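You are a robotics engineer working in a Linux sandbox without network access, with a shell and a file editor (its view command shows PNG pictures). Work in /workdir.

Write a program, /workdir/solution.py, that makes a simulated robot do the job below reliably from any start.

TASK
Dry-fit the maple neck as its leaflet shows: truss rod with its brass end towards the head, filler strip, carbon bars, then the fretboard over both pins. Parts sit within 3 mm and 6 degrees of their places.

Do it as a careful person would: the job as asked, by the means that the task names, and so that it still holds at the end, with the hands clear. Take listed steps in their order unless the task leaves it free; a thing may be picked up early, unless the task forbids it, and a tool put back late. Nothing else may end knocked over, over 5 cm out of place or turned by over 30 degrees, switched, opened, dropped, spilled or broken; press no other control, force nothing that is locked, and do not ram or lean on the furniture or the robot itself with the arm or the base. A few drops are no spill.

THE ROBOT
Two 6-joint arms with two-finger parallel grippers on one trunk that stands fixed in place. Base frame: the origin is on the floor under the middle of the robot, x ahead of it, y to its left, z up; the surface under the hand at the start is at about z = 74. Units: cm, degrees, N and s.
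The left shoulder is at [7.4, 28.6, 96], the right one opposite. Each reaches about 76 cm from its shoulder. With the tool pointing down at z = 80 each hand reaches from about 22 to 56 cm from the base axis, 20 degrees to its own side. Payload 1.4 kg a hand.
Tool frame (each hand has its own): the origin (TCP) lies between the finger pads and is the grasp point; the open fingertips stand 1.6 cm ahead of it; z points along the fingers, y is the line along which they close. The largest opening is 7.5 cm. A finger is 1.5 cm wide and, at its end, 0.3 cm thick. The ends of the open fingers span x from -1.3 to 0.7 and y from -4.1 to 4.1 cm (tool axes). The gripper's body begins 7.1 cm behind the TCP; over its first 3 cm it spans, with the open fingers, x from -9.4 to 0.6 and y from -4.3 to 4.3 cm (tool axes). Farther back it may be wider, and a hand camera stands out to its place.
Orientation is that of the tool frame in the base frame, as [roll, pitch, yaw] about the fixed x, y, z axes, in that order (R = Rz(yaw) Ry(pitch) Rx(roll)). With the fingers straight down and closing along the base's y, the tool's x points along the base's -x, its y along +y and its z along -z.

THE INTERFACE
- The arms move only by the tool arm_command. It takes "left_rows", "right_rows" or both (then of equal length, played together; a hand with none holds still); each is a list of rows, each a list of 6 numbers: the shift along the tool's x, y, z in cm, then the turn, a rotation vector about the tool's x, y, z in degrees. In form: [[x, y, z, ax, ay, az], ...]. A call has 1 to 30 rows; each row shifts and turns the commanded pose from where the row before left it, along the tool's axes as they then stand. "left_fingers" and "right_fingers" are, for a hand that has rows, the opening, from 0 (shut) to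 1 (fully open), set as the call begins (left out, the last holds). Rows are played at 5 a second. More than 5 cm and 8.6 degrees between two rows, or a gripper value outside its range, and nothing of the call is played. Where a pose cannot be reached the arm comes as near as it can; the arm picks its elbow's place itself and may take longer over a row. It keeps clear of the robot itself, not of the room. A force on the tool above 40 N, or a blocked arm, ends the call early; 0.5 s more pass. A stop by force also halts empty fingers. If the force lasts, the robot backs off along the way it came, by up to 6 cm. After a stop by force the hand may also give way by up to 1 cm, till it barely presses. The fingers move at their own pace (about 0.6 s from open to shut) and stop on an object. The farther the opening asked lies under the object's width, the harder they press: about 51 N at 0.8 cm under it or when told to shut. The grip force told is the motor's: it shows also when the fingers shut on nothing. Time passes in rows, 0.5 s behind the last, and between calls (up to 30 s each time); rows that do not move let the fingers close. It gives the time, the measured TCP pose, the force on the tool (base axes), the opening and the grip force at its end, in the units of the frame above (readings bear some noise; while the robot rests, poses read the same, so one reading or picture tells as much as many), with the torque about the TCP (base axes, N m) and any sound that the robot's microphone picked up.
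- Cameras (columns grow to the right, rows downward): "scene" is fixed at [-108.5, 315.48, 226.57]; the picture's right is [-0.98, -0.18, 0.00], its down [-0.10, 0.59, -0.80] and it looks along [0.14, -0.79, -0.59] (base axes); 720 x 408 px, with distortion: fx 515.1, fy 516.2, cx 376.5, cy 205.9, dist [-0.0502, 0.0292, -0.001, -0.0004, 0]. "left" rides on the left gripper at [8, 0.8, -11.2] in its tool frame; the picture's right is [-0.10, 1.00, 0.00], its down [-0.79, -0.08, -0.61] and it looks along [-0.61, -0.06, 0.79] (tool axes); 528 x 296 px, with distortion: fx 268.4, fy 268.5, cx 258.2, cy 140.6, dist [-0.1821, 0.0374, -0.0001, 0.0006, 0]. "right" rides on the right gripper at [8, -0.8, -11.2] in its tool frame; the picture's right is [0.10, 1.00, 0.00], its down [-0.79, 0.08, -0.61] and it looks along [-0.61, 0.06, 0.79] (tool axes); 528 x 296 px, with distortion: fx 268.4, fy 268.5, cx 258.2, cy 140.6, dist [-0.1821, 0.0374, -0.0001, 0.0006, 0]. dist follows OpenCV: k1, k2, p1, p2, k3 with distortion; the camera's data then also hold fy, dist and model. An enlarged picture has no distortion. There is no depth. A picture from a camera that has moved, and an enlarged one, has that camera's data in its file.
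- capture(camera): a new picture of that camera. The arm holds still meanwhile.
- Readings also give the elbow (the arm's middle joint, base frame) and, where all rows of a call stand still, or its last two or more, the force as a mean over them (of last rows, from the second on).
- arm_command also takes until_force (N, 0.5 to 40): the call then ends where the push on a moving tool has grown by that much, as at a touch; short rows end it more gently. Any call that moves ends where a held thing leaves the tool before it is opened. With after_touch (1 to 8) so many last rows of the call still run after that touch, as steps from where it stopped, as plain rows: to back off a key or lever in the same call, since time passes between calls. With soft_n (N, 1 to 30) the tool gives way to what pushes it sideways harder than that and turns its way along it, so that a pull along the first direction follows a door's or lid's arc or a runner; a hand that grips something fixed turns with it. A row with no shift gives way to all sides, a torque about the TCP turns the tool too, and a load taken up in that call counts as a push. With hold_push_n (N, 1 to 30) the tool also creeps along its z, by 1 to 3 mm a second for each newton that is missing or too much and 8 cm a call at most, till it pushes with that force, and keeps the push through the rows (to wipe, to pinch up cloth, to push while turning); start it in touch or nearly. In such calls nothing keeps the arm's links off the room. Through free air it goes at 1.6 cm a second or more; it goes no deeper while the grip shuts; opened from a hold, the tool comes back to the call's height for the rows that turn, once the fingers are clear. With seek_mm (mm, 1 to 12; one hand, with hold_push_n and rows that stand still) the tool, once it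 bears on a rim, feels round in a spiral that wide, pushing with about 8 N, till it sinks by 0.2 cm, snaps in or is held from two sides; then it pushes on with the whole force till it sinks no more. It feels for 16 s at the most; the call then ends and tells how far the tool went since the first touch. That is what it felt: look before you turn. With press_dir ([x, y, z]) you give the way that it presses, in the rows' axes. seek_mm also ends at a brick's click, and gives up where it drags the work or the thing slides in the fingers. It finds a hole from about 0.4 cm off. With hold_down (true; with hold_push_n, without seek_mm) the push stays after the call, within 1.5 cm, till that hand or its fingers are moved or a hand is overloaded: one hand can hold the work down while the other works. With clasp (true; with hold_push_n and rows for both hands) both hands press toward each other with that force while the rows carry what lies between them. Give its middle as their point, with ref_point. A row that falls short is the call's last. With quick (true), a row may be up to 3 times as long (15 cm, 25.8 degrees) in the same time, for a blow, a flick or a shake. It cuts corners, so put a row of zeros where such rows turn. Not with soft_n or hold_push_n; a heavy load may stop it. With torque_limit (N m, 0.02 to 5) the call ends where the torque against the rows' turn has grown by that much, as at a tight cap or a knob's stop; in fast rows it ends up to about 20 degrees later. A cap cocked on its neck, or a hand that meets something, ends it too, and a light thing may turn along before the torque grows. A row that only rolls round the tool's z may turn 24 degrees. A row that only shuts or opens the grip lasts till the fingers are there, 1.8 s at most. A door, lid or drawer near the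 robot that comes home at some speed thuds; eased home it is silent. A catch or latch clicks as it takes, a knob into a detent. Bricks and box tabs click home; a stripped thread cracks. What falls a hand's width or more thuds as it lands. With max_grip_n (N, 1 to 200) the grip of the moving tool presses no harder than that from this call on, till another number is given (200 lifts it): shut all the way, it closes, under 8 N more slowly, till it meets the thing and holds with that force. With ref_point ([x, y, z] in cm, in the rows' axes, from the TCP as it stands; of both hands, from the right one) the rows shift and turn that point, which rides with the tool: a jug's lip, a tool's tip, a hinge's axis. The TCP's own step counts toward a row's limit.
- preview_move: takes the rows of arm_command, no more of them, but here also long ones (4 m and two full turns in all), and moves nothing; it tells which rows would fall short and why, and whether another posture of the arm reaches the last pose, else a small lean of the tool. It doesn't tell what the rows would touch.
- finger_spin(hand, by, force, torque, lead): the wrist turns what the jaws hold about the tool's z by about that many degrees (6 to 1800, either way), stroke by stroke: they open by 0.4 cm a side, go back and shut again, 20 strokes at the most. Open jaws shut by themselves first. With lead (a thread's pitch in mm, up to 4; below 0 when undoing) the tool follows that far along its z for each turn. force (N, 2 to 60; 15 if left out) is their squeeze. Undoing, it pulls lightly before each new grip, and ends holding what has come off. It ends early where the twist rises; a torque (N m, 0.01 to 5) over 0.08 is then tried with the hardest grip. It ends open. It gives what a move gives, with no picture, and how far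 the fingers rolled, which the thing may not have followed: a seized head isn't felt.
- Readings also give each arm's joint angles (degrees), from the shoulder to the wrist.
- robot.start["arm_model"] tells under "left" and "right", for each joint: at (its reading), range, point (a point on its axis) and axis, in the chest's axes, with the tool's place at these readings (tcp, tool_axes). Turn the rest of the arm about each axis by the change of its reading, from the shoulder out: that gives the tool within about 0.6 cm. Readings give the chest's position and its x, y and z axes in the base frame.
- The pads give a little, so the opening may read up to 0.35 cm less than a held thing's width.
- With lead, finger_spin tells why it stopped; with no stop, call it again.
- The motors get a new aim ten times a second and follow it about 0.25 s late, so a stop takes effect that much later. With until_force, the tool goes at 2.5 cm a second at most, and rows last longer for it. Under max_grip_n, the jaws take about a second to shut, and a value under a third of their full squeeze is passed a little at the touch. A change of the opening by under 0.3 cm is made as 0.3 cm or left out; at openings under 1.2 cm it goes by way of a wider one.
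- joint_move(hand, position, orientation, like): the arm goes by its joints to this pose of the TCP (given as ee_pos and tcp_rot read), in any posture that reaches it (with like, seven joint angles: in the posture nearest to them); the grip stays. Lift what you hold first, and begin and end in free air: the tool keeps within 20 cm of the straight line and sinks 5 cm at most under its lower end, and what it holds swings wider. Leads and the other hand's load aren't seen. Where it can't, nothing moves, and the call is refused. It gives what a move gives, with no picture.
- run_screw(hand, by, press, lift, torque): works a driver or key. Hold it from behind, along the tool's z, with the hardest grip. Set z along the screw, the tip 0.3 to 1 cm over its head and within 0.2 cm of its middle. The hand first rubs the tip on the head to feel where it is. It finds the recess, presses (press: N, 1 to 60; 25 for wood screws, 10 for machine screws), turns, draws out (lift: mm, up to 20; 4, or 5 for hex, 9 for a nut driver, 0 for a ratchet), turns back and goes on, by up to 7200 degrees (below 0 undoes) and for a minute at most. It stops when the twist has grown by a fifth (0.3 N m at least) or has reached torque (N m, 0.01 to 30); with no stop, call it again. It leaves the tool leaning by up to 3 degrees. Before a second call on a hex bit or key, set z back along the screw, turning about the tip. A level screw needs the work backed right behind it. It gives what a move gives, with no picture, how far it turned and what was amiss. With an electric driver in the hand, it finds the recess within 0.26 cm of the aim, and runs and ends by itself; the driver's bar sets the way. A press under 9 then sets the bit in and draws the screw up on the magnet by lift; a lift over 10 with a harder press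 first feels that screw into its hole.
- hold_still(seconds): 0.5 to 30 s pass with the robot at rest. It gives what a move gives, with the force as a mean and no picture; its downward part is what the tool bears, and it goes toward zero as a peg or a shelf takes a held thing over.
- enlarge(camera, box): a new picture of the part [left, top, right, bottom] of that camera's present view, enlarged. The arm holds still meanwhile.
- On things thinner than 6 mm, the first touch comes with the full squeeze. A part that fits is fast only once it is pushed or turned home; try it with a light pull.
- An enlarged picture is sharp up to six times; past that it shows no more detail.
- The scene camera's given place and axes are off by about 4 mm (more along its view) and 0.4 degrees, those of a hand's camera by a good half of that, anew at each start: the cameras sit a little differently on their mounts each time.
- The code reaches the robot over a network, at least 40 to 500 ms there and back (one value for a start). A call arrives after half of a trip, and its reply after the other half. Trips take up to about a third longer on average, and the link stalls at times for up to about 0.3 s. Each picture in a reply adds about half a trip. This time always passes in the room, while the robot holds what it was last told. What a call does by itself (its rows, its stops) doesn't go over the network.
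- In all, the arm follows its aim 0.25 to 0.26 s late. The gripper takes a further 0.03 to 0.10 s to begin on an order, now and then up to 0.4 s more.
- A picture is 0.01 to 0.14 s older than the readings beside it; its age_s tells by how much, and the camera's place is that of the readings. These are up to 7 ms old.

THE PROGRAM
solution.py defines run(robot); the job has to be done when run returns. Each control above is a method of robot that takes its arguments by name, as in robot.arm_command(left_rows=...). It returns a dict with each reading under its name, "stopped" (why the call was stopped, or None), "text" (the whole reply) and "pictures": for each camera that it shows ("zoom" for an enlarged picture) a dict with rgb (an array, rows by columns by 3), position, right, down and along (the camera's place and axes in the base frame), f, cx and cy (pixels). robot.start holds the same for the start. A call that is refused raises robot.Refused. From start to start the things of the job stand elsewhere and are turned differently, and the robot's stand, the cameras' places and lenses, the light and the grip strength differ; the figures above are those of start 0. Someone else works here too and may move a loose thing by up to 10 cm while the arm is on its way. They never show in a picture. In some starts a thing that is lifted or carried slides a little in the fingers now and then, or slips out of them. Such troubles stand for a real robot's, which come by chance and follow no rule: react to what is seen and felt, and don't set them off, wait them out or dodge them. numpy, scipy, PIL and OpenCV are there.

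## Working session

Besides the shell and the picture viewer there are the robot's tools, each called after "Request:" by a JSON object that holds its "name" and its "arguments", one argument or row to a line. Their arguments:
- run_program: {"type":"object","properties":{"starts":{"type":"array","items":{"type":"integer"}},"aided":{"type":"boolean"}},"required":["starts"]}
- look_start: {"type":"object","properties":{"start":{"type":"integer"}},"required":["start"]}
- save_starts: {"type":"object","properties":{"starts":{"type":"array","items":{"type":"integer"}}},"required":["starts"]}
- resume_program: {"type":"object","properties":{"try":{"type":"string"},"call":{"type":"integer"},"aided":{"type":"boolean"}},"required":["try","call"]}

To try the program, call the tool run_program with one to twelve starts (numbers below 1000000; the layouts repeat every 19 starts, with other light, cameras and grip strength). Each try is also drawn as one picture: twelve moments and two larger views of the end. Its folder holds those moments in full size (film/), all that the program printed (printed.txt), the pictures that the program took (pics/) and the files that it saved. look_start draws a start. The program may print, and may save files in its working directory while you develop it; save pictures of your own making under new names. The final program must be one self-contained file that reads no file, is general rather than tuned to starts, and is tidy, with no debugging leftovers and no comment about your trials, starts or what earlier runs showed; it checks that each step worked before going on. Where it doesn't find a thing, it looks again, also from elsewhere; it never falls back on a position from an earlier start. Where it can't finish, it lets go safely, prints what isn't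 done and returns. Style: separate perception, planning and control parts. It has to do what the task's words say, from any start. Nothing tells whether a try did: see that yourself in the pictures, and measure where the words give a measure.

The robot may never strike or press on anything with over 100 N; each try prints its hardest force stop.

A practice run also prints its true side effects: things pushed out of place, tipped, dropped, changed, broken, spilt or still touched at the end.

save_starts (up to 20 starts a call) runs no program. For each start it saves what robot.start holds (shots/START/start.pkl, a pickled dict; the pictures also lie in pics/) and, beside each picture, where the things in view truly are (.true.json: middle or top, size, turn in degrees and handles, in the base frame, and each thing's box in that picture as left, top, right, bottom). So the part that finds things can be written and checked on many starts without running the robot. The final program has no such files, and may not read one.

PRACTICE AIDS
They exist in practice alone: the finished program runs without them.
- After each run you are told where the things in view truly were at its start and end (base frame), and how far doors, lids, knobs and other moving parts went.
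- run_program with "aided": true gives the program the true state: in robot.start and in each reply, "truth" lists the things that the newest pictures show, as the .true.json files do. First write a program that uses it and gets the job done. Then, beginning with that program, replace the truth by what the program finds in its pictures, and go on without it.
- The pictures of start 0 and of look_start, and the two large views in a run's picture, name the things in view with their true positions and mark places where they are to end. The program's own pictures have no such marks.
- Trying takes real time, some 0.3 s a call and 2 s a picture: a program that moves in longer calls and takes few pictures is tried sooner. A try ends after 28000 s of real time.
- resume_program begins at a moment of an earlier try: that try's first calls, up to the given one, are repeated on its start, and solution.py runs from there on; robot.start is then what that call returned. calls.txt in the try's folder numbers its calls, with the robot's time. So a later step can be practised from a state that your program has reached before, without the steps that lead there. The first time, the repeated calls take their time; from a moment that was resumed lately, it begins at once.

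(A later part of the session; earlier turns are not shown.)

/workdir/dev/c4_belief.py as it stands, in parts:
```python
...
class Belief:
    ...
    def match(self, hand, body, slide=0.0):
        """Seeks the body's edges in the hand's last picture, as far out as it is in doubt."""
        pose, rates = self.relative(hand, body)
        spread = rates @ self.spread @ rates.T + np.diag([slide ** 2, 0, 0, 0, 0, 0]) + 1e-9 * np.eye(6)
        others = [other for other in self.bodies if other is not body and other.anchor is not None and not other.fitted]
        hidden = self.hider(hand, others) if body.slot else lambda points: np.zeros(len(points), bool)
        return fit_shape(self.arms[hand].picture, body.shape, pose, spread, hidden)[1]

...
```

```bash
cd /workdir; cat dev/lg.py; cat dev/sol_drop2.py; grep -n "TROUBLE\|DROP\|RESULT\|PASS" runs/054_start10/printed.txt | cut -c1-170 | head -60
```

```text
"""lg.py RUN t0 t1 [all]: log lines between two times"""
import sys,re
t=0;a,b=float(sys.argv[2]),float(sys.argv[3]); full=len(sys.argv)>4; n=0
for l in open(f'/workdir/runs/{sys.argv[1]}/log.txt'):
    m=re.match(r'\[\s*([\d.]+)\]',l) or re.match(r'   go \w (\d+)s',l)
    if m: t=float(m[1])
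    if a<=t<=b and (full or l.startswith('[') ) and not l.startswith('   TEXT'):
        n+=1
        if n<=70: print(l.rstrip().replace('array(','').replace('np.float64','')[:190])
import sys; sys.path.insert(0,'/workdir/dev')
from harness import *
import json,os
names={'rod':'truss rod','filler':'mahogany filler strip','bar':'carbon bar','board':'slotted fretboard'}
CFG=json.load(open('/workdir/dev/drop.json'))
def job(robot):
    F=Fitter(robot); B=F.belief; D=F.driver; rng=np.random.default_rng(int(abs(robot.start['left_ee_pos'][0])*1000)+CFG['seed'])
    def truth(part,p):
        T=[t for h in HANDS for t in robot.r.capture(camera=h).get('truth',[]) if t['name']==names[part.kind]] if hasattr(robot,'r') else []
        if not T: return None
        N=inverse(B.pose(F.neck))
        if part.kind=='bar': T=[t for t in T if not(abs(t['centre'][2]-76.9)<.06 and t['tilt']<3)] or T
        t=min(T,key=lambda t:np.hypot(*(np.array(t['centre'][:2])-p[:2]))); c=apply(N,np.array(t['centre'],float))
        return f"x {c[0]:.1f} out {c[1]*F.planner.outward():.1f} yaw {(t['yaw']-np.degrees(heading(B.pose(F.neck)))+90)%180-90:.0f} tilt {t['tilt']} z {np.subtract(t['foot_top_z'],74).round(1)}"
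    plan={}
    def drop(part,how):
        h=part.holder; P=B.pose(part)
        D.fingers(h,min(part.width+.8,7.5)); D.fingers(h,0)
        tell('DROP',part.kind,how,'from z %.1f'%(P[2,3]-74),'->',truth(part,P[:3,3])); plan.pop(part.name); raise Trouble('dropped')
    lift,travel=D.lift_part,D.travel
    def lift_part(part,height):
        lift(part,height)
        if plan.get(part.name)=='lift': drop(part,'lift')
    def trav(hand,joints,opening=None):
        held=B.held(hand)
        if held and plan.get(held[0].name)=='carry':
            f=rng.uniform(.1,1); D.follow(hand,[B.joints(hand)+f*(joints-B.joints(hand))],14); drop(held[0],'carry %.1f'%f)
        travel(hand,joints,opening)
    D.lift_part,D.travel=lift_part,trav
    F.scout.find_neck(); F.ATTEMPTS=CFG['attempts']
    for k in CFG['parts']:
        part=F.parts[k]; plan[part.name]='lift' if rng.random()<CFG['lift'] else 'carry'
        try: F.fit(part); tell('OK',part.name)
        except Trouble as e:
            tell('FAILED',part.name,e,truth(part,part.last_place if part.last_place is not None else np.zeros(3))); B.forget(part); F.stand_back()
            if CFG['stop']: break
def run(robot): main(robot,job)
1:[ 60.7] DROP rod carry 0.2 from z 8.4 -> x 7.1 out -10.8 yaw -6 tilt 90 z [0.9 2.3]
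2:[ 60.7] TROUBLE dropped
3:[132.0] TROUBLE the truss rod is not in the fingers
4:[214.2] TROUBLE the truss rod is not in the fingers
5:[286.8] PASS truss rod left True
8:[425.3] DROP bar lift from z 8.2 -> x 7.7 out -18.2 yaw -4 tilt 47 z [1.2 2.2]
9:[425.3] TROUBLE dropped
10:[500.0] PASS first carbon bar right True
11:[540.8] TROUBLE the left hand did not get hold of the first carbon bar
12:[540.8] PASS first carbon bar right True
13:[571.2] TROUBLE the left hand did not get hold of the first carbon bar
14:[571.2] PASS first carbon bar right True
15:[596.1] TROUBLE the left hand did not get hold of the first carbon bar
16:[596.1] PASS first carbon bar right True
17:[623.5] TROUBLE the left hand did not get hold of the first carbon bar
18:[623.5] PASS first carbon bar right True
19:[649.4] TROUBLE the left hand did not get hold of the first carbon bar
21:[725.7] DROP board carry 0.4 from z 7.6 -> x -0.1 out 7.8 yaw -0 tilt 9 z [1.1 2.8]
22:[725.7] TROUBLE dropped
27:[991.0] TROUBLE the fretboard did not go over its pins
32:[1168.9] TROUBLE the fretboard did not go over its pins
37:[1357.7] TROUBLE the fretboard did not go over its pins
42:[1543.5] TROUBLE the fretboard did not go over its pins
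```

```bash
cd /workdir; cat dev/c7_control.py
```

```text
# ======================================================================================
# Control: moving the arms and taking pictures
# ======================================================================================

class Trouble(Exception):
    """A step did not work."""


class Driver:
    LAG = rad([0.3, 0.8, 0.42, 0.4, 0.58, 0.5])      # how far friction keeps each motor behind its command
    RUN_UP = rad([0.7, 1.0, 1.0, -1.0, 0.8, 0.8])     # a joint that always arrives this way always lags alike

    def __init__(self, robot, belief, planner):
        self.robot, self.belief, self.planner = robot, belief, planner
        self.command = {hand: belief.arms[hand].motors for hand in HANDS}
        self.goal = dict(self.command)
        self.droop = {hand: np.zeros(6) for hand in HANDS}  # what is added to the goal to get there
        self.bias = {hand: np.zeros(6) for hand in HANDS}   # how far the last precise move ended from its goal

    # ---- rows

    def play(self, hand, commands, **options):
        """Sends one row for each of these commanded postures."""
        for first in range(0, len(commands), 30):
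            postures = np.array([self.command[hand], *commands[first:first + 30]])
            poses = self.belief.arms[hand].chain.forward(postures)
            steps = inverse(poses[:-1]) @ poses[1:]
            rows = np.c_[steps[:, :3, 3], np.degrees(turn_of(steps))].tolist()
            try:
                reply = self.robot.arm_command(**{hand + "_rows": rows}, **options)
            except self.robot.Refused as refusal:
                self.goal[hand] = self.belief.joints(hand)
                raise Trouble(f"a move of the {hand} arm was refused: {refusal}") from refusal
            self.belief.read(reply)
            self.command[hand] = postures[-1]
            if reply["stopped"] or "out of reach" in reply["text"]:
                self.planner.guard_gap += 0.8 * ("meet the other arm" in reply["text"])
                self.rebase(hand, reply)
                raise Trouble(f"the {hand} arm did not finish a move: {reply['stopped'] or 'out of reach'}")
        return reply

    def rebase(self, hand, reply):
        """After a move that was cut short, the command is set to where the arm is."""
        arm = self.belief.arms[hand]
        self.command[hand] = self.goal[hand] = arm.motors
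        self.droop[hand], self.bias[hand], arm.side = np.zeros((3, 6))
        self.belief.shake(hand, 0, 2)
        try:
            self.belief.read(self.robot.joint_move(hand=hand, position=reply[hand + "_ee_pos"],
                                                   orientation=reply[hand + "_tcp_rot"], like=reply[hand + "_joint angles"]))
        except self.robot.Refused:
            pass

    def follow(self, hand, postures, speed, opening=None, give=1.8):
        """Goes through the postures at about this speed (cm/s), leading each joint by its lag and its slack.

        The tool may end this far (give) from its goal, and a little farther with a load.
        """
        if np.isnan(postures).any():
            raise Trouble(f"the {hand} arm cannot reach far enough")
        arm = self.belief.arms[hand]
        commands = [self.command[hand]]
        for goal in postures:
            way = goal - self.goal[hand]
            arm.side = np.where(np.abs(way) > rad(0.04), np.sign(way), arm.side)
            end = goal + self.droop[hand] + (self.LAG + self.belief.state[arm.slack]) * arm.side
            start = commands[-1] + 0.8 * (end - way - commands[-1])  # the lead comes first, so that all joints start together
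            poses = arm.chain.forward(np.linspace(start, end, 9))
            steps = inverse(poses[:-1]) @ poses[1:]
            length = 8 * np.linalg.norm([steps[:, :3, 3], 30 * turn_of(steps)], axis=2).max()
            count = 2 + int(5 * length / speed)
            commands += list(start + np.outer(1 - np.cos(np.pi * np.arange(1, count + 1) / count), end - start) / 2)
            self.goal[hand] = goal
        options = {} if opening is None else {hand + "_fingers": opening / FULL_GAP}
        reply = self.play(hand, commands[1:] + commands[-1:], **options)
        short = inverse(arm.chain.forward(arm.motors)) @ arm.chain.forward(self.goal[hand])
        if max(np.linalg.norm(short[:3, 3]), 25 * np.linalg.norm(turn_of(short))) > give + bool(self.belief.held(hand)):
            self.rebase(hand, reply)
            raise Trouble(f"the {hand} arm was held back")

    def fingers(self, hand, opening):
        self.play(hand, [self.command[hand]] * 3, **{hand + "_fingers": opening / FULL_GAP})

    # ---- moves

    def travel(self, hand, joints, opening=None):
        """A move through free air; the other arm first gets out of the way if it has to."""
        route = self.planner.route(hand, joints)
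        if route is None and not self.belief.held(other(hand)):
            self.make_way(other(hand), np.linspace(self.belief.joints(hand), joints, 6)[2:])
            route = self.planner.route(hand, joints)
        if route is None:
            raise Trouble(f"the {hand} arm has no free way")
        self.follow(hand, route, 14, opening)

    def travel_to_any(self, hand, postures):
        """Goes to the first of these postures to which the way is free, and tells whether there was one."""
        for joints in postures[:25]:
            route = self.planner.route(hand, joints)
            if route is not None:
                self.follow(hand, route, 14, FULL_GAP)
                return True
        return False

    def make_way(self, hand, others):
        self.travel_to_any(hand, self.planner.out_of_the_way(hand, others))

    def approach(self, hand, joints, opening=None):
        """A precise move through free air, by way of a run-up. What is left of the error is made up the next time."""
        self.follow(hand, [joints - self.RUN_UP, joints], 4, opening)
        error = self.belief.joints(hand) - joints
        made_up = 0.5 * np.clip(error, -rad(1), rad(1))
        self.droop[hand] -= made_up
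        self.goal[hand], self.bias[hand] = joints + made_up, error - made_up

    def lift(self, hand, height, opening=None):
        tool = self.belief.tool(hand)
        self.follow(hand, [self.planner.over(hand, tool, height)], 4, opening)

    def lift_part(self, part, height):
        """Lifts a held part; one that lies under the trunk's beam is first drawn out from there."""
        hand, points = part.holder, apply(self.belief.pose(part), part.axis())
        tool, ahead = self.belief.tool(hand), BEAM_FRONT + 2.5 - points[:, 0].min()
        if ahead > 0 and points[:, 2].min() < BEAM.corners[:, 2].min():
            shifts = [(0, 0, 1.8), (ahead, 0, 2.2), (ahead, 0, height)]
            self.follow(hand, [self.planner.over(hand, frame(shift) @ tool, 0) for shift in shifts], 4)
        else:
            self.lift(hand, height)

    def step_by(self, hand, turns):
        """Goes through small joint turns. The arm may touch things meanwhile.

        The turns count from where each joint is; but one that was held back and is to go on keeps some of its lead.
        """
        stray, last = self.belief.joints(hand) - self.goal[hand] - self.bias[hand], turns[-1]
        pressing = (np.sign(last) == self.belief.arms[hand].side) & (stray * last < 0)
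        kept = np.where(np.abs(last) < rad(0.04), stray, pressing * np.clip(stray, -rad(1.2), rad(1.2)))
        self.goal[hand] = self.goal[hand] + stray - kept
        self.follow(hand, self.goal[hand] + np.array(turns), 2.5, give=3)

    def relax(self, hand):
        """Takes the command back to where the arm is, so that it presses on nothing."""
        self.goal[hand] = self.belief.joints(hand) - self.bias[hand]
        self.play(hand, list(np.linspace(self.command[hand], self.goal[hand] + self.droop[hand], 4)[1:]))

    # ---- pictures

    def shoot(self, control, hand, name, **options):
        try:
            return self.belief.take(hand, control(camera=hand, **options)["pictures"][name])
        except self.robot.Refused as refusal:
            raise Trouble(f"a picture of the {hand} camera was refused: {refusal}") from refusal

    def capture(self, hand):
        return self.shoot(self.robot.capture, hand, hand)

    def enlarge(self, hand, points):
        """A picture of the part of the view that holds these points; None if none of them is in view."""
        whole = self.belief.arms[hand].lens
        pixels = whole.project(apply(inverse(self.belief.camera(hand)), points))
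        pixels = pixels[whole.contains(pixels)]
        if not len(pixels):
            return None
        low, high = pixels.min(axis=0), pixels.max(axis=0)
        size = whole.size * np.clip(((high - low + 12) / whole.size).max(), 1 / 5, 0.9)
        corner = np.clip((low + high - size) / 2, 0, whole.size - size)
        return self.shoot(self.robot.enlarge, hand, "zoom", box=[int(value) for value in (*corner, *(corner + size))])
```

```bash
cd /workdir; python3 dev/lg.py 054_start10 470 572 all | cut -c1-170; ls runs/054_start10 | head -20
```

```text
   go l 472s #257 [32.5 -7.  84.3] dq [ -9.3  -0.1  28.9 -52.3   9.8 -26.7] eq [-0.   0.2 -0.5  0.8  0.   0. ] e [-0.02  0.06  0.04] F [-1.7, 3.4, 0.6] gap 7.5
   pic 146 l z1.0 neck 326/1.00
   pic 147 l z2.1 bar 124/0.98/0.92 bar 124/0.98/0.93 |bar [0.89 0.37 0.14] [-2.07  0.12  0.08] |bar [-0.   -0.21 -0.25] [ 1.9  -0.15 -0.13]
[472.3]    attitudes [33.1]
   go r 480s #260 [ 34.1 -43.   84.8] dq [ -31.2   -6.    24.7  -30.   -21.5 -156.2] eq [-0.1 -0.  -0.5  0.2 -0.2  0.1] e [ 0.19 -0.12  0.21] F [3.2, -1.3, 0.3] gap 7.5
   pic 148 r z1.0 neck 131/0.95
   pic 149 r z2.1 bar 137/0.94/0.74 |bar [-0.05  0.1   0.04] [-0.71  0.27  0.19] |bar [ 0.01 -0.18 -0.04] [ 0.92  0.01 -0.01]
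[480.0] examined [3, 3] True [ 36.64 -25.2   74.48] 0
[480.0] first carbon bar right [ 36.64 -25.2   74.48] grip [ 8.08 -0.    1.27] [0. 5. 0.]
   go r 485s #263 [ 36.1 -33.8  81.5] dq [ 23.7   6.    0.9   3.3   8.  -38.1] eq [-0.1  0.4 -0.1  0.1 -0.2 -0.2] e [-0.05 -0.01 -0.15] F [-1.3, -0.3, 0.8] gap 7.5
   go l 487s #264 [32.4 -7.9 84.7] dq [ 0.6  0.8 -1.8  0.7  0.3  0.8] eq [-0.1  0.2 -0.6  0.8 -0.1 -0.2] e [0.02 0.03 0.04] F [-2.1, 4.1, 0.4] gap 7.5
   pic 150 l z1.0 neck 345/0.99 bar 87/0.94/0.83
   pic 151 r z1.0 neck 259/0.93 bar 52/0.95
   pic 152 l z2.5 neck 82/1.00 bar 124/0.99/0.94
[486.6] see [3, 2, 3]
   go r 491s #268 [ 36.  -33.8  77.2] dq [  0.1   6.5   3.4 -10.1   0.2   0.3] eq [-0.2 -0.2  0.2 -0.  -0.2 -0.2] e [-0.07 -0.01  0.01] F [-0.5, 0.1, 1.0] gap 3.2
   pic 153 r z2.3 neck 44/0.96 bar 65/1.00 |neck [ 0.13  0.02 -0.  ] [ 0.05 -0.12 -0.16]
[491.3] grasp miss [ 0.04 -0.21  1.52]
   go r 494s #270 [ 36.2 -33.9  75.7] dq [ 0.1  2.7  0.5 -3.4  0.2  0.3] eq [-0.1  0.  -0.1 -0.2  0.1  0.1] e [ 0.17 -0.08  0.03] F [0.1, -1.7, 3.0] gap 3.2
   pic 154 r z2.2 neck 37/0.90 bar 65/0.99
[494.2] grasp miss [0.09 0.   0.02]
[496.5] gap 0.82
   pic 155 r z2.2 neck 38/0.97 bar 56/1.00
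   go r 500s #274 [ 36.3 -34.   81.7] dq [-0.2 -9.6 -3.8 13.4 -0.2 -0.2] eq [ 0.1 -0.1 -0.1 -0.1 -0.  -0.1] e [0.17 0.04 0.08] F [0.3, 1.6, -2.8] gap 0.82
   pic 156 r z2.2 neck 171/0.98 bar 56/0.97 |bar [-0.   -0.   -0.02] [ 0.    0.48 -0.05]
   pic 157 l z1.0 neck 339/0.99 bar 57/0.96/1.00 |bar [-0.07  0.02 -0.  ] [-0.05 -0.9  -0.02]
   pic 158 r z1.0 neck 302/0.95 bar 29/0.97
   pic 159 l z2.9 neck 335/1.00 bar 110/1.00/1.00
[500.0] see [3, 2, 3]
[500.0] first carbon bar in hand 0.82 [ 0.09 -0.02  0.07] [-0.08  0.25  0.05]
[500.0] PASS first carbon bar right True
[500.0] pass options 100 1173 [ 2.04  2.04  1.41  1.4   2.98  2.95  0.47  0.46  3.73  3.72  4.52  4.49  2.96  2.93  5.49  5.48 -0.11 -0.12  1.54  1.5  -0.95 -0.96  2.11  
   go l 509s #279 [ 29.1  33.9 103.9] dq [-62.9 -54.3  15.9  39.1  -1.4  -2.4] eq [-0.3  0.3 -1.1  0.4 -0.4 -0.5] e [0.16 0.04 0.41] F [2.4, -0.9, 1.4] gap 7.5
   go r 515s #280 [45.3 15.2 94.4] dq [ 51.3  14.2 -23.3 -50.3  -8.5  -3.8] eq [ 0.1  0.1 -0.4  1.  -0.2 -0.2] e [-0.18  0.1  -0.17] F [-1.6, -3.9, 0.7] gap 0.82
   go l 519s #281 [ 33.4  21.6 105.4] dq [ 25.2  -3.8   6.5 -20.2  -9.8 -35.7] eq [ 0.4 -0.1 -0.7  0.7  0.2 -0. ] e [-0.12 -0.1   0.36] F [1.7, -0.7, 2.0] gap 7.5
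   pic 160 l z1.0 neck 107/0.98 bar 30/0.94 |neck [-0.14  0.04 -0.01] [0.04 0.25 0.21] |bar [-0.02 -0.24 -0.05] [-0.2   0.06  0.14]
   go l 522s #283 [ 36.6  27.9 101.8] dq [-35.5  24.9 -11.9  14.9 -47.1 -14.5] eq [-0.2  0.4 -0.3  0.1 -0.1 -0.3] e [ 0.12  0.12 -0.08] F [-3.3, -3.0, -1.4] gap 7.5
   pic 161 l z1.0 bar 25/0.92 |bar [-0.07 -0.26 -0.39] [0.14 0.1  0.02]
   pic 162 l z4.4 bar 66/1.00
   go l 527s #286 [35.1 24.7 95.9] dq [  5.1  -5.2  18.8 -19.    1.5   7.3] eq [ 0.2  0.7 -0.4  0.   0.2  0.3] e [ 0.15 -0.04 -0.14] F [-3.9, -0.5, -1.2] gap 2.68
   pic 163 l z1.8 neck 234/0.99 bar 62/0.98
[527.1] grasp miss [0.21 0.13 1.33]
   go l 530s #288 [34.6 24.1 94.9] dq [ 1.1 -1.6  4.  -3.9  0.4  1.2] eq [ 0.1  0.1 -0.3  0.2  0.1  0.2] e [ 0.06 -0.03  0.11] F [-0.5, 0.8, 1.1] gap 2.68
   pic 164 l z1.7 neck 185/0.99 bar 65/0.92
[530.0] grasp miss [ 0.07 -0.04  0.11]
   go l 533s #290 [34.6 24.2 94.8] dq [-0.2 -0.3  0.6 -0.5 -0.2 -0.2] eq [-0.1  0.5 -0.4  0.2 -0.1 -0. ] e [ 0.13  0.04 -0.01] F [-0.7, 0.5, 0.2] gap 2.68
   pic 165 l z1.7 neck 176/1.00 bar 63/0.91
[532.9] grasp miss [0.11 0.07 0.05]
[535.2] pass gap 0.37
   go l 541s #294 [ 36.5  28.1 101.6] dq [ -6.4   5.6 -21.8  22.7  -1.8  -9. ] eq [-0.3 -0.   0.2 -0.  -0.2 -0.3] e [-0.02  0.12 -0.04] F [-2.8, -2.7, -2.3] gap 7.46
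[540.8] TROUBLE the left hand did not get hold of the first carbon bar
[540.8] PASS first carbon bar right True
[540.8] pass options 100 1163 [ 2.04  2.04  1.41  1.41  2.97  2.96  0.46  0.46  3.73  3.73  4.51  4.5   2.96  2.94  5.49  5.49 -0.11 -0.11  1.53  1.52 -0.96 -0.96  2.11  
   go r 543s #295 [45.6 15.  94.6] dq [-0.3 -0.4  0.4 -0.9 -0.1  0.8] eq [ 0.2  0.4 -0.5  0.5 -0.  -0. ] e [-0.06  0.18 -0.19] F [-2.3, -1.9, -2.6] gap 0.82
   go l 546s #296 [ 33.5  21.9 105.7] dq [ 35.8 -24.3  10.8 -14.3  47.5  14.6] eq [-0.2 -0.5 -0.4  0.6 -0.4 -0.2] e [-0.18  0.06  0.36] F [2.5, -0.3, 1.9] gap 7.46
   pic 166 l z1.0 neck 110/0.98 bar 30/0.89 |bar [ 0.26 -0.2  -0.08] [-0.19 -0.37 -0.2 ]
   go l 550s #298 [ 37.2  27.8 102.4] dq [-34.2  26.2 -14.2  15.8 -45.7 -14.2] eq [ 0.1 -0.3  0.2 -0.2  0.1  0. ] e [-0.02 -0.03  0.01] F [-2.5, -2.5, -2.0] gap 7.46
   pic 167 l z1.0 bar 24/0.92 |bar [ 0.01 -0.31 -0.26] [-0.09 -0.18  0.16]
   pic 168 l z4.4 bar 65/1.00
   go l 555s #301 [35.5 24.8 96.3] dq [  4.5  -4.6  18.8 -18.5   0.6   6.3] eq [ 0.1 -0.1  0.3 -0.1 -0.  -0.1] e [-0.1  -0.06 -0.09] F [-1.9, 0.2, 0.3] gap 2.74
   pic 169 l z1.7 neck 235/1.00 bar 62/0.96
[554.7] grasp miss [-0.14  0.03  1.28]
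   go l 558s #303 [35.2 24.2 95.4] dq [ 1.2 -0.7  3.4 -4.2  0.3  1.8] eq [-0.2 -0.2 -0.3  0.6 -0.2 -0.5] e [-0.05  0.08  0.2 ] F [0.5, 0.5, 0.1] gap 2.74
   pic 170 l z1.7 neck 184/0.99 bar 63/0.90
[557.6] grasp miss [-0.06 -0.06  0.17]
   go l 560s #305 [35.3 24.2 95.4] dq [ 0.2  0.1  0.3 -0.6  0.2  0.5] eq [-0.   0.  -0.2  0.1 -0.  -0.1] e [0.05 0.01 0.08] F [-1.2, 1.3, 1.3] gap 2.74
   pic 171 l z1.7 neck 185/0.99 bar 63/0.89
[560.5] grasp miss [0.05 0.02 0.12]
   go l 563s #307 [35.3 24.2 95.4] dq [-0.  -0.1  0.2 -0.1  0.   0.1] eq [-0.1 -0.1 -0.1 -0.   0.3  0.1] e [0.08 0.1  0.08] F [-0.9, 1.4, 1.2] gap 2.74
   pic 172 l z1.7 neck 184/0.99 bar 63/0.90
calls.txt
dbg
film
film.png
log.txt
pics
printed.txt
rec.pkl
solution.py
```

```bash
cd /workdir; grep -n "def in_fingers" -A14 dev/c4_belief.py; python3 - <<'E'
import re,glob,collections,numpy as np
D=collections.defaultdict(list)
for f in sorted(glob.glob('runs/0[345]*/log.txt')):
    for l in open(f):
        m=re.match(r'\[\s*[\d.]+\] (.*) in hand ([\d.]+)',l)
        if m: D[m[1].split()[-1]].append(float(m[2]))
        m=re.match(r'\[\s*[\d.]+\] pass gap ([\d.]+)',l)
        if m: D['pass'].append(float(m[1]))
for k,v in D.items():
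    print(k,sorted(collections.Counter(np.round(v,2).tolist()).items()))
E
```

```text
156:    def in_fingers(self, hand, body):
157-        return self.arms[hand].gap > 0.95 * body.width - 0.3
158-
159-    def put(self, body, pose, doubt):
160-        """Forgets what was known of the body; it is now thought to lie at pose."""
161-        body.anchor, body.holder = pose, None
162-        self.state[body.slot] = self.spread[body.slot] = self.spread[:, body.slot] = 0
163-        self.loosen(body, doubt)
164-
165-    def forget(self, body):
166-        if body.anchor is not None:
167-            body.last_place = self.pose(body)[:3, 3]
168-        body.anchor, body.holder, body.fitted, body.disturbed = None, None, False, True
169-        body.set_overturned(False)
170-
rod [(0.48, 1), (0.49, 11), (0.5, 15), (0.51, 28), (0.52, 18), (0.53, 7), (0.54, 1), (0.85, 1), (0.87, 1)]
strip [(0.43, 1), (0.44, 2), (0.45, 5), (0.46, 16), (0.47, 14), (0.48, 13), (0.49, 5)]
bar [(0.35, 7), (0.36, 19), (0.37, 38), (0.38, 45), (0.39, 20), (0.4, 7), (0.41, 1), (0.82, 1)]
fretboard [(5.02, 1), (5.04, 2), (5.12, 3), (5.13, 2), (5.15, 1), (5.16, 3), (5.17, 2), (5.18, 8), (5.19, 9), (5.2, 35), (5.21, 13), (5.22, 14), (5.23, 2), (5.25, 1), (5.26, 1), (5.33, 2), (5.35, 2), (5.36, 1), (5.38, 2), (5.41, 1)]
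pass [(0.37, 5), (0.49, 1)]
```

```bash
cd /workdir; grep -h "^\[.*\] gap " runs/05*/log.txt | awk '{print $NF}' | sort -n | uniq -c | awk '{printf "%s:%s ",$2,$1}'; echo; python3 dev/lg.py 054_start10 725 1000 | cut -c1-170
```

```text
0.0:6 0.35:3 0.36:8 0.37:17 0.38:26 0.39:14 0.4:4 0.43:1 0.44:1 0.45:3 0.46:7 0.47:8 0.48:5 0.49:8 0.5:6 0.51:18 0.52:8 0.53:3 0.54:1 0.82:1 0.84:1 0.85:2 0.87:2 0.93:1 0.97:2 1.03:1 1.73:1 1.76:1 5.08:1 5.13:1 5.16:1 5.17:1 5.18:5 5.19:4 5.2:21 5.21:4 5.22:7 5.23:1 5.25:2 5.35:1 5.38:1 
[725.7] DROP board carry 0.4 from z 7.6 -> x -0.1 out 7.8 yaw -0 tilt 9 z [1.1 2.8]
[725.7] TROUBLE dropped
[743.3] candidates [(0.94, [ 50.8, -13.1,  75.8])), (0.88, [ 49.4, -12.4,  78. ]))]
[759.5]    votes 12.02457046508789
[759.5]    section -10 [50.53 -6.08 76.98] [ 52.1  -20.02  75.66] 12.0
[764.3]    attitudes [ 68.2 -13.7  -1.6   8.5]
[769.8] examined [3, 3] False [ 51.61 -13.25  76.24] -9
[769.8] fretboard right [ 51.61 -13.25  76.24] grip [-0.52 -0.    1.15] [ 0. 15.  0.]
[780.0] see [3, 3, 3]
[784.9] grasp miss [ 0.  -0.   1.6]
[788.1] grasp miss [-0.15 -0.11 -0.06]
[790.5] gap 5.2
[794.1] see [3, 3, 3]
[794.1] fretboard in hand 5.2 [-0.08  0.01 -0.22] [-0.02  0.39  0.27]
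[806.2] see [3, 3, 3]
[812.7] hover WW [ 0.48 -0.07  0.86  0.49  0.05  1.23  0.49  0.16  1.61]
[815.5] first_pin/settle WW [ 0.13 -0.11  0.86  0.12 -0.13  1.19  0.12 -0.16  1.52]
[818.3] first_pin/settle WW [ 0.19 -0.15  0.71  0.19 -0.14  1.08  0.19 -0.12  1.45]
[821.1] first_pin/settle WW [0.21 0.08 0.9  0.2  0.04 1.1  0.2  0.01 1.31]
[831.0] first_pin WW [-0.09 -0.06  0.54 -0.09 -0.02  0.97 -0.09  0.02  1.4 ]
[840.9] first_pin WW [-0.1  -0.01  0.55 -0.1   0.02  0.92 -0.1   0.06  1.29]
[850.7] first_pin WW [-0.1  -0.03  0.56 -0.1   0.01  0.89 -0.1   0.04  1.21]
[850.7] retry board
[854.1] withdraw WW [-0.09 -0.43  2.76 -0.08 -0.21  3.14 -0.06  0.02  3.52]
[857.7] hover WW [ 0.35 -0.26  0.98  0.35 -0.2   1.28  0.35 -0.15  1.58]
[860.5] first_pin/settle WW [ 0.2  -0.06  0.71  0.19 -0.12  1.03  0.18 -0.18  1.36]
[870.5] first_pin WW [-0.1  -0.01  0.54 -0.1   0.1   1.   -0.1   0.21  1.45]
[880.6] first_pin WW [-0.05 -0.11  0.54 -0.04  0.01  1.   -0.04  0.12  1.46]
[890.7] first_pin WW [-0.08 -0.09  0.53 -0.08  0.06  0.99 -0.07  0.21  1.44]
[890.7] retry board
[894.0] withdraw WW [ 0.13 -0.11  2.9   0.14  0.12  3.4   0.15  0.34  3.89]
[897.6] hover WW [0.72 0.32 1.16 0.71 0.3  1.51 0.71 0.28 1.86]
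[901.4] hover WW [0.48 0.08 1.09 0.47 0.08 1.36 0.47 0.08 1.63]
[904.2] first_pin/settle WW [ 0.38 -0.29  0.72  0.38 -0.24  1.21  0.38 -0.18  1.69]
[907.0] first_pin/settle WW [ 0.23  0.02  0.94  0.23  0.    1.22  0.23 -0.02  1.5 ]
[917.2] first_pin WW [-0.07 -0.09  0.52 -0.07  0.04  1.05 -0.07  0.17  1.58]
[927.3] first_pin WW [-0.08 -0.07  0.51 -0.08  0.03  1.02 -0.07  0.13  1.52]
[937.5] first_pin WW [-0.06 -0.11  0.53 -0.06 -0.04  0.93 -0.06  0.04  1.33]
[937.5] retry board
[941.0] withdraw WW [-0.12 -0.55  2.99 -0.09 -0.15  3.36 -0.07  0.24  3.74]
[944.7] hover WW [0.45 0.16 1.07 0.45 0.12 1.43 0.44 0.09 1.78]
[947.6] first_pin/settle WW [ 0.38 -0.29  0.79  0.38 -0.26  1.23  0.38 -0.22  1.67]
[950.4] first_pin/settle WW [ 0.03 -0.03  0.95  0.02 -0.11  1.21  0.01 -0.18  1.46]
[953.3] first_pin/settle WW [ 0.24 -0.09  0.85  0.25 -0.01  1.15  0.25  0.07  1.44]
[965.2] first_pin WW [-0.07  0.01  0.53 -0.07  0.09  1.06 -0.07  0.17  1.59]
[976.3] first_pin WW [-0.02 -0.11  0.53 -0.01  0.08  1.02 -0.    0.27  1.51]
[987.5] first_pin WW [-0.1  -0.06  0.54 -0.09  0.11  1.02 -0.08  0.29  1.51]
[987.5] retry board
[991.0] withdraw WW [ 0.07 -0.06  2.76  0.08  0.17  3.24  0.09  0.4   3.72]
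[991.0] TROUBLE the fretboard did not go over its pins
[998.2] see [3, 3, 3]
```

```bash
cd /workdir; for s in 2 12; do grep "TROUBLE\|DROP\|FAILED\|OK\|PASS" runs/054_start$s/printed.txt | cut -c1-170 | head -14; done; python3 dev/lg.py 054_start2 60 260 | grep -v "see\|votes" | cut -c1-150 | head -50
```

```text
[ 49.2] DROP rod carry 0.1 from z 7.9 -> x 1.9 out -12.7 yaw -0 tilt 90 z [1.1 1.9]
[ 49.2] TROUBLE dropped
[117.0] TROUBLE the truss rod is not in the fingers
[182.4] TROUBLE the truss rod is caught by its corners
[247.8] TROUBLE the truss rod is caught by its corners
[314.8] TROUBLE the truss rod is caught by its corners
[326.7] FAILED truss rod the truss rod is caught by its corners x 1.9 out -13.0 yaw 1 tilt 0 z [1.2 2.1]
[371.7] DROP bar carry 0.4 from z 9.2 -> x -0.0 out -9.1 yaw 1 tilt 0 z [0.  0.9]
[371.7] TROUBLE dropped
[509.9] OK first carbon bar
[564.4] DROP board carry 0.3 from z 6.8 -> x 1.7 out 6.6 yaw -4 tilt 3 z [0.7 3.6]
[564.4] TROUBLE dropped
[682.5] OK fretboard
[ 49.1] DROP rod carry 0.2 from z 8.2 -> x 6.2 out -11.8 yaw 1 tilt 8 z [1.1 2.6]
[ 49.1] TROUBLE dropped
[119.7] TROUBLE the truss rod is not in the fingers
[179.7] TROUBLE the truss rod is caught by its corners
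[238.7] TROUBLE the truss rod is caught by its corners
[293.9] TROUBLE the truss rod is not in the fingers
[306.6] FAILED truss rod the truss rod is not in the fingers x 6.4 out -13.1 yaw 8 tilt 13 z [1.1 2.3]
[353.1] DROP bar carry 0.6 from z 9.6 -> x 3.6 out -4.7 yaw 3 tilt 4 z [0.  3.4]
[353.1] TROUBLE dropped
[462.7] OK first carbon bar
[499.9] DROP board carry 0.4 from z 6.9 -> x 0.7 out 8.1 yaw 1 tilt 10 z [1.1 2.9]
[499.9] TROUBLE dropped
[603.6] OK fretboard
[ 62.2]    colour r [ 0.07 -0.12]
[ 71.7] candidates [(0.63, [ 37.7, -13.2,  76.1]))]
[ 92.1]    section -90 [37.43 -6.19 75.54] [ 37.18 -20.19  75.54] 14.9
[ 96.1]    attitudes [34.7]
[102.4] examined [3, 3] True [ 37.32 -12.68  75.79] 4
[102.4] truss rod left [ 37.32 -12.68  75.79] grip [-8.08 -0.    1.25] [ 0. -5.  0.]
[108.6] brass 1 [0.04 0.83 0.02 0.01]
[112.5] grasp miss [ 0.02 -0.16  1.41]
[115.1] grasp miss [0.   0.19 0.07]
[117.0] gap 0.38
[117.0] TROUBLE the truss rod is not in the fingers
[135.8] candidates [(0.87, [ 36.5, -12.8,  76.1]))]
[151.1]    section 0 [36.59 -5.77 75.7 ] [ 36.55 -19.77  75.7 ] 14.0
[154.7]    attitudes [39.7]
[160.6] examined [3, 3] False [ 36.61 -12.9   76.14] 3
[160.6] truss rod right [ 36.61 -12.9   76.14] grip [ 0.21 -0.    1.28] [ 0. 10.  0.]
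[167.0] brass -1 [0.01 0.04 0.03 0.02]
[170.9] grasp miss [-0.04  0.1   1.58]
[173.4] grasp miss [-0.01  0.2   0.04]
[175.9] grasp miss [ 0.03  0.07 -0.04]
[182.4] gap 0.97
[182.4] TROUBLE the truss rod is caught by its corners
[201.0] candidates [(0.86, [ 36.4, -12.6,  76.1]))]
[216.4]    section 0 [36.49 -5.56 75.7 ] [ 36.6  -19.57  75.5 ] 11.0
[220.1]    attitudes [42.4]
[226.0] examined [3, 3] False [ 36.68 -12.51  75.77] 2
[226.0] truss rod right [ 36.68 -12.51  75.77] grip [ 0.45 -0.    1.27] [ 0. 15.  0.]
[234.8] brass -1 [0.01 0.03 0.03 0.02]
[238.8] grasp miss [0.02 0.03 1.41]
[241.3] grasp miss [-0.15  0.04 -0.04]
[247.8] gap 1.03
[247.8] TROUBLE the truss rod is caught by its corners
```

```bash
cd /workdir; cat dev/c8_survey.py
```

```text
# ======================================================================================
# Looking round: where the neck and the parts are
# ======================================================================================

class Scout:
    def __init__(self, belief, planner, driver, neck):
        self.belief, self.planner, self.driver, self.neck = belief, planner, driver, neck
        self.aligned = set()  # the hands whose cameras have been measured against the neck

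    # ---- single pictures

    def look(self, hand, bodies=(), at=None):
        """Takes a picture, enlarged round the points at if given, and fits the neck and these bodies in it."""
        picture = self.driver.capture(hand) if at is None else self.driver.enlarge(hand, at)
        if picture is None:
            return [None] * len(bodies)
        if hand not in self.aligned:
            self.align(self.neck_guesses(hand))
        else:
            self.sight(hand, self.neck, 0.75)
        return [None if body.fitted else self.sight(hand, body, 0.6) for body in bodies]

    def sight(self, hand, body, enough):
        """What the last picture shows of the body. If it seems to be absent, the arm's play may have jumped."""
        verdict, before = self.belief.observe(hand, body, enough), self.belief.saved()
        if verdict == ABSENT and body.holder is None and self.belief.match(hand, body).count >= 30:
            self.belief.shake(hand, 0.5, 3)
            verdict = self.belief.observe(hand, body, max(enough, 0.75))
            if verdict == ABSENT and body is not self.neck:
                self.belief.restore(before)
        return verdict

    def magnify(self, hand, body, end):
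        """What an enlarged picture shows of one end of the body."""
        if self.driver.enlarge(hand, apply(self.belief.pose(body), body.end_patch(end, 8))) is None:
            return None
        return self.belief.observe(hand, body, 0.7)

    def view(self, hands, targets, bearings, distance, elevation):
        """Brings one of these hands to where it sees the targets from such a side, and takes a picture. Gives that hand."""
        for hand in hands:
            postures = self.planner.viewpoints(hand, targets, bearings, self.belief.joints(other(hand)), distance, elevation)
            if self.driver.travel_to_any(hand, postures):
                self.look(hand)
                return hand
        return None

    def overlook(self, hands, targets, turn=0.0):
        """A view from high up on the robot's side."""
        return self.view(hands, targets, [heading(self.belief.pose(self.neck)) - self.planner.outward() * np.pi / 2 + turn], 34, 65)

    # ---- the neck

    def find_neck(self):
        """Finds the neck in pictures from high up, and with it the first measure of each arm's errors."""
        tips = {hand: [self.belief.match(hand, self.belief.arms[hand].tips)] for hand in HANDS}
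        unmeasured = self.belief.saved()
        for lean, facing in ((22, 0), (22, 35), (22, -35), (8, 0), (35, 0)):
            for hand, side in (("left", 1), ("right", -1)):
                joints = self.planner.posture(hand, frame((31, 15 * side, 101), pointing_down(rad(facing), rad(lean))))
                self.driver.travel_to_any(hand, [joints])
                self.driver.enlarge(hand, apply(self.belief.tool(hand), self.belief.arms[hand].tips.shape.points))
                tips[hand].append(self.belief.match(hand, self.belief.arms[hand].tips))
                self.driver.capture(hand)
                tips[hand].append(self.belief.match(hand, self.belief.arms[hand].tips))
            self.align([guess for hand in HANDS for guess in self.neck_guesses(hand)])
            if self.aligned and self.confirms_neck():
                break
            self.belief.restore(unmeasured)
            self.neck.anchor, self.aligned = None, set()
        else:
            raise Trouble("the neck was not found")
        for hand in HANDS:
            best = max(filter(None, tips[hand]), key=lambda samples: samples.weights.sum())
            self.belief.absorb(hand, self.belief.arms[hand].tips, best)

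    def neck_guesses(self, hand):
        """Places all over the hand's last picture at which the neck's edges fit."""
        picture, camera, hidden = self.belief.arms[hand].picture, self.belief.camera(hand), self.belief.hider(hand)
        view, guesses = TopView(TABLE_Z + NECK_HEIGHT), []
        view.add(picture, camera, hidden)
        for pose in candidates(view, "neck"):
            for turned, along in itertools.product((pose, reversed_pose(pose)), np.arange(-12, 13, 3)):
                guess = turned @ frame(along * X_AXIS)
                sight = np.r_[0.06 * (inverse(guess) @ camera)[:3, 3], 0, 0, 0]  # its distance is in doubt too
                doubt = np.diag(np.r_[1.2, 0.15, 0.3, rad([3, 3, 1])] ** 2) + np.outer(sight, sight)
                samples = fit_shape(picture, self.neck.shape, inverse(camera) @ guess, doubt, hidden)[1]
                if samples is not None and samples.quality > 0.86 and samples.end_quality > 0.6:
                    guesses.append((hand, guess, samples))
        return guesses

    def align(self, guesses):
        """Takes in the best guess of each hand that agrees with what is known of the neck."""
        for hand, guess, samples in sorted(guesses, key=lambda item: -item[2].evidence):
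            if self.neck.anchor is None:
                self.belief.put(self.neck, guess, (5, 3, 0.03, 0.02, 0.02, 6))
            near = inverse(self.belief.pose(self.neck)) @ guess
            if hand not in self.aligned and near[0, 0] > 0.95 and np.hypot(*near[:2, 3]) < 10:
                self.belief.absorb(hand, self.neck, samples)
                self.aligned.add(hand)

    def confirms_neck(self):
        """Whether both hands' cameras find the neck, and both of its ends hold up in enlarged pictures."""
        def stretch(end):
            return apply(self.belief.pose(self.neck), [(end * x, 0, 0) for x in (17, 24, 5)])

        left_end = np.sign(self.belief.pose(self.neck)[1, 0])
        for hand, end in zip(HANDS, (left_end, -left_end)):
            for turn in rad([0, 30, -30]):
                if hand not in self.aligned:
                    self.overlook([hand], stretch(end), turn)
        if len(self.aligned) < 2:
            return False
        for hands, end in zip((HANDS, HANDS[::-1]), (left_end, -left_end)):
            if not any(self.magnify(hand, self.neck, end) == WHOLE for hand in hands):
                hand = self.overlook(hands, stretch(end))
                if hand is None or self.magnify(hand, self.neck, end) != WHOLE:
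                    return False
        return True

    # ---- the parts

    def find(self, part):
        """Looks for the part, from several places if need be: first where it got lost, or on its side of the neck."""
        usual = first = 11 if part.kind == "board" else -16
        if part.last_place is not None:
            first = np.clip(self.planner.outward() * apply(inverse(self.belief.pose(self.neck)), part.last_place)[1], -18, 11)
        for outward, turn in ((first, 0), (usual + 6, 25), (usual - 6, -25), (0, 0)):
            views = self.survey(outward, rad(turn))
            if self.identify_fallen(part, views) if part.disturbed else self.identify(part, views):
                return
            part.anchor = None
        raise Trouble(f"the {part.name} was not found")

    def survey(self, outward, turn):
        """Views from above, for things on the rests and on the neck, of the table this far outward of the neck."""
        neck, y = self.belief.pose(self.neck), self.planner.outward() * outward
        stretches = [apply(neck, [(x, y + aside, -1.5) for x, aside in zip(xs, (0, 0, 0, 0, -4, 4))])
                     for xs in ((-8, -14, -22, 2, -10, -10), (14, 20, 27, 4, 16, 16))]
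        views, posted = [TopView(TABLE_Z + floor + TopView.OVER_FLOOR) for floor in (REST_HEIGHT, NECK_HEIGHT)], []
        for hands, targets in zip((HANDS, HANDS[::-1]), sorted(stretches, key=lambda points: -points[0, 1])):
            hand = self.overlook(hands, targets, turn)
            posted.append(hand)
            for view in views if hand else ():
                view.add(self.belief.arms[hand].picture, self.belief.camera(hand), self.belief.hider(hand))
        for hand in HANDS:
            if hand not in posted:
                self.look(hand)
        return views

    def places(self, part, view, kind):
        """Poses at which the view may show the part, each with the share of it that lies over the neck or its jig."""
        neck = self.belief.pose(self.neck)
        for pose in candidates(view, kind, neck[:3, 0]):
            x, y, _ = np.abs(apply(inverse(neck) @ pose, part.axis())).T
            yield raised(pose, part.height - TopView.OVER_FLOOR), np.mean((x < NECK_LENGTH / 2) & (y < JIG_HALF_WIDTH + 0.6))

    def identify(self, part, views):
        """Takes the best place on a rest that enlarged pictures bear out, if any."""
        doubt, rated = (0.6, 0.35, 0.03, 0.5, 0.05, 1), []
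        for pose, share in self.places(part, views[0], part.kind):
            self.belief.put(part, pose, doubt)
            matches = [(hand, self.belief.match(hand, part)) for hand in HANDS]
            matches = [(hand, samples) for hand, samples in matches if samples is not None and samples.quality > 0.6]
            if matches and share < 0.3:
                rated.append((sum(samples.evidence for _, samples in matches), pose, matches))
        say('candidates', [(round(float(score), 1), pose[:3, 3].round(1)) for score, pose, *_ in rated])
        for _, pose, matches in sorted(rated, key=lambda item: -item[0])[:3]:
            self.belief.put(part, pose, doubt)
            if self.confirms(part, *max(matches, key=lambda match: match[1].evidence)):
                return True
        return False

    def identify_fallen(self, part, views):
        """The same for a part that may lie anyhow, also on the neck. Its colour and its last place rate the places."""
        rated = []
        for view in views:
            for pose, share in self.places(part, view, "fallen board" if part.kind == "board" else part.kind):
                score = view.resemblance(part.kind, pose, part.length)
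                if score > 0.3 and (share > 0 or view is views[0]):
                    distance = 0 if part.last_place is None else np.linalg.norm(pose[:2, 3] - part.last_place[:2])
                    rated.append((score - distance / 70, pose))
        say('candidates', [(round(float(score), 2), pose[:3, 3].round(1)) for score, pose in rated])
        for _, pose in sorted(rated, key=lambda item: -item[0])[:3]:
            if self.examine(part, pose):
                return True
            part.anchor = None
            part.set_overturned(False)
        return False

    def confirms(self, part, hand, samples):
        """Takes in these matches if enlarged pictures of the part's ends bear them out."""
        before = self.belief.saved()
        self.belief.absorb(hand, part, samples)
        ends = [{self.magnify(hand, part, end) for hand in HANDS} - {None, SIDES} for end in (-1, 1)]
        say('ends', ends)
        if any(ends) and all(WHOLE in verdicts for verdicts in ends if verdicts):
            return True
        self.belief.restore(before)
        return False

    def nearest_hands(self, point):
        return sorted(HANDS, key=lambda hand: np.linalg.norm(self.belief.arms[hand].chain.points[0] - point))

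    def section_of(self, part, pose):
        """Looks at a fallen part from the near side, from above and from the far side. Gives its middle's pose, or None."""
        belief = self.belief
        targets, far = apply(pose, np.outer((0, 7, -7, 10, -10), X_AXIS)), -np.sign(inverse(pose)[1, 3])
        sections = [CrossSection(part, frame((*target[:2], TABLE_Z), heading(pose) * Z_AXIS)) for target in targets[[2, 1]]]
        for bearings, elevation in (([-90], 35), ([-90], 70), ([60, 120], 60)):
            hand = self.view(self.nearest_hands(targets[0]), targets, heading(pose) + far * rad(bearings), 24, elevation)
            table = table_colour(np.log(belief.arms[hand].picture.rgb[::2, ::2] + 10)) if hand else None
            for section in sections if table is not None else ():
                picture = self.driver.enlarge(hand, section.points(section.places[50::50, [0, -1]].ravel(), [[-2], [2]]).reshape(-1, 3))
                if picture is not None:
                    section.add(picture, belief.camera(hand), belief.hider(hand, [self.neck]), table)
        for section in sections:
            section.keep_out_of(self.neck.shape.solids, belief.pose(self.neck))
        return sections[0].joined(sections[1])

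    def examine(self, part, pose):
        """Finds out how a fallen part lies near this pose, and tells whether its ends bear that out."""
        belief, middle, verdicts = self.belief, self.section_of(part, pose), []
        if middle is None:
            return False
        ways = attitudes(part, middle)
        for end in (-1, 1):
            targets = apply(middle, end * (part.length / 2 - np.array([[1], [-2], [-4], [6], [11]])) * X_AXIS)
            hand = self.view(self.nearest_hands(targets[0]), targets, heading(middle) + (end < 0) * np.pi + rad([60, -60]), 23, 55)
            if hand is None:
                continue
            shots = [belief.arms[hand].picture, self.driver.enlarge(hand, apply(middle, part.end_patch(end, 10)))]
            if not verdicts:
                self.choose_attitude(part, ways, hand, shots)
            verdicts.append([belief.observe(hand, part, 0.6) for _ in belief.recall(hand, shots)][-1])
        say('examined', verdicts, part.overturned, belief.pose(part)[:3, 3], round(np.degrees(roll_of(belief.pose(part)))))
        return WHOLE in verdicts and ABSENT not in verdicts

    def choose_attitude(self, part, ways, hand, shots):
        """Puts the part down in the one of these ways that fits the hand's pictures best."""
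        belief, before, scores = self.belief, self.belief.saved(), []

        def put(overturned, middle):
            belief.restore(before)
            part.set_overturned(overturned)
            belief.put(part, middle @ frame(part.height / 2 * Z_AXIS), (1, 0.1 + 0.03 * part.width, 0.1 + 0.05 * part.width, 4, 0.8, 0.6))

        for way in ways:
            put(*way)
            for _ in belief.recall(hand, shots):
                belief.observe(hand, part, 0.6)
            scores.append(sum(samples.evidence for samples in filter(None, [belief.match(hand, part) for _ in belief.recall(hand, shots)])))
        say('   attitudes', np.round(scores, 1))
        put(*ways[np.argmax(scores)])

    def shows_brass(self, hand, rod, end):
        """Whether the hand's last picture shows brass beyond the steel at this end of the rod; None if wood is in the way."""
        picture = self.belief.arms[hand].picture
        x, z = grid(SLEEVE_X + end * (NUT_X - SLEEVE_X + np.linspace(-0.6, 0.6, 5)), np.linspace(-0.8, -0.1, 8))
        points = np.c_[x, 0 * x, z] + np.array([-2.5, 0, 2.5])[:, None, None] * Y_AXIS
        pixels = picture.project(apply(inverse(self.belief.camera(hand)) @ self.belief.pose(rod), points))
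        left, middle, right = np.percentile(np.log(picture.colours(pixels) + 10) @ YELLOWER, 70, axis=1)
        table = np.percentile(np.log(picture.rgb[::4, ::4] + 10) @ YELLOWER, 30)
        say('brass', end, np.array([left, middle, right, table]))
        return True if middle > min(left, right) + 0.3 else False if middle < table + 0.25 else None

    # ---- strips in their channels, by the hand's last picture

    def neck_colours(self, hand, xs, ys, z):
        """The colours at a grid of points in the neck's axes, and for each x whether its points are in sight."""
        x, y = grid(xs, ys)
        points = apply(inverse(self.belief.camera(hand)) @ self.belief.pose(self.neck), np.c_[x, y, 0 * x + z])
        picture = self.belief.arms[hand].picture
        pixels = picture.project(points)
        seen = picture.contains(pixels, 2) & ~self.belief.hider(hand)(points)
        return picture.colours(pixels).reshape(len(xs), -1, 3), seen.reshape(len(xs), -1).all(axis=1)

    def channel_tint(self, hand, strip, aside=0.0):
        """The log colour in the strip's channel, this far beside its middle, as against the wood on both sides."""
        colours, seen = self.neck_colours(hand, np.arange(-17, 17.1, 0.5), strip.seat[1] + np.array([aside, -0.69, 0.69]), 0)
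        return np.median([1, -0.5, -0.5] @ np.log(colours[seen] + 3), axis=0) if seen.sum() >= 5 else np.full(3, np.nan)

    def shows_in_channel(self, hand, strip):
        """Whether the strip's colour fills its channel; None if the channel is out of sight."""
        red, green, blue = self.channel_tint(hand, strip)
        say('   colour', hand[0], np.round([red - green, blue - red], 2))
        if np.isnan(red):
            return None
        return red - green > 0.27 if strip.kind == "filler" else blue - red > (0.3 if strip.kind == "rod" else 0.12)

    def shows_from_above(self, hand, rod):
        """Whether the rod lies in its channel, which is so deep that this takes a view from straight above."""
        neck = self.belief.pose(self.neck)
        _, y, z = apply(inverse(neck), self.belief.camera(hand)[:3, 3])
        if abs(y) < 0.25 * z:
            self.look(hand)
            if self.shows_in_channel(hand, rod):
                return True
        targets = apply(neck, np.outer((0, 6, -6, 12, -12), X_AXIS))
        hand = self.view([hand, other(hand)], targets, heading(neck) + rad([0, 180]), 20, 75)
        return bool(hand and self.shows_in_channel(hand, rod))

    def lies_flush(self, hand, strip):
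        """A strip that stands out hides one rim of its channel. The rod lies so deep that the far wall shows over it."""
        _, y, z = (inverse(self.belief.pose(self.neck)) @ self.belief.camera(hand))[:3, 3]
        red, _, blue = self.channel_tint(hand, strip, -0.2 * np.sign(y))
        say('far wall', strip.kind, round(blue - red, 2), round(y / z, 2))
        if strip.kind == "rod" and abs(y) > 0.45 * z and blue - red > 0.8:
            return False
        samples = self.belief.match(hand, self.neck)
        if samples is None:
            return True
        aside = samples.shape.points[samples.index, 1] - strip.seat[1]
        rims = [samples.matched(samples.long & (np.abs(side * aside - 0.33) < 0.1)) for side in (-1, 1)]
        say('rims', rims)
        return not any(rim < 0.6 for rim in rims)

    def slide_in_channel(self, hand, filler, end):
        """How far the filler has slid toward the head, by where its red stops at this end; NaN if that does not show."""
        slides = np.arange(-1.5, 2, 0.02)
        colours, seen = self.neck_colours(hand, filler.seat[0] + end * filler.length / 2 + slides, (-0.15, 0, 0.15), filler.seat[2])
        red = colours.mean(axis=1) @ REDDER
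        falls = end * (red[:-6] - red[6:]) * seen[:-6] * seen[6:]
        say('slide', end, 'at %.2f fall %.1f of %.1f second %.1f' % (slides[3 + falls.argmax()], falls.max(), red.max(), falls[np.abs(np.arange(len(falls)) - falls.argmax()) > 10].max()), seen.mean())
        return slides[3 + falls.argmax()] if seen[np.abs(slides) < 0.7].all() and falls.max() > 3 else np.nan
```

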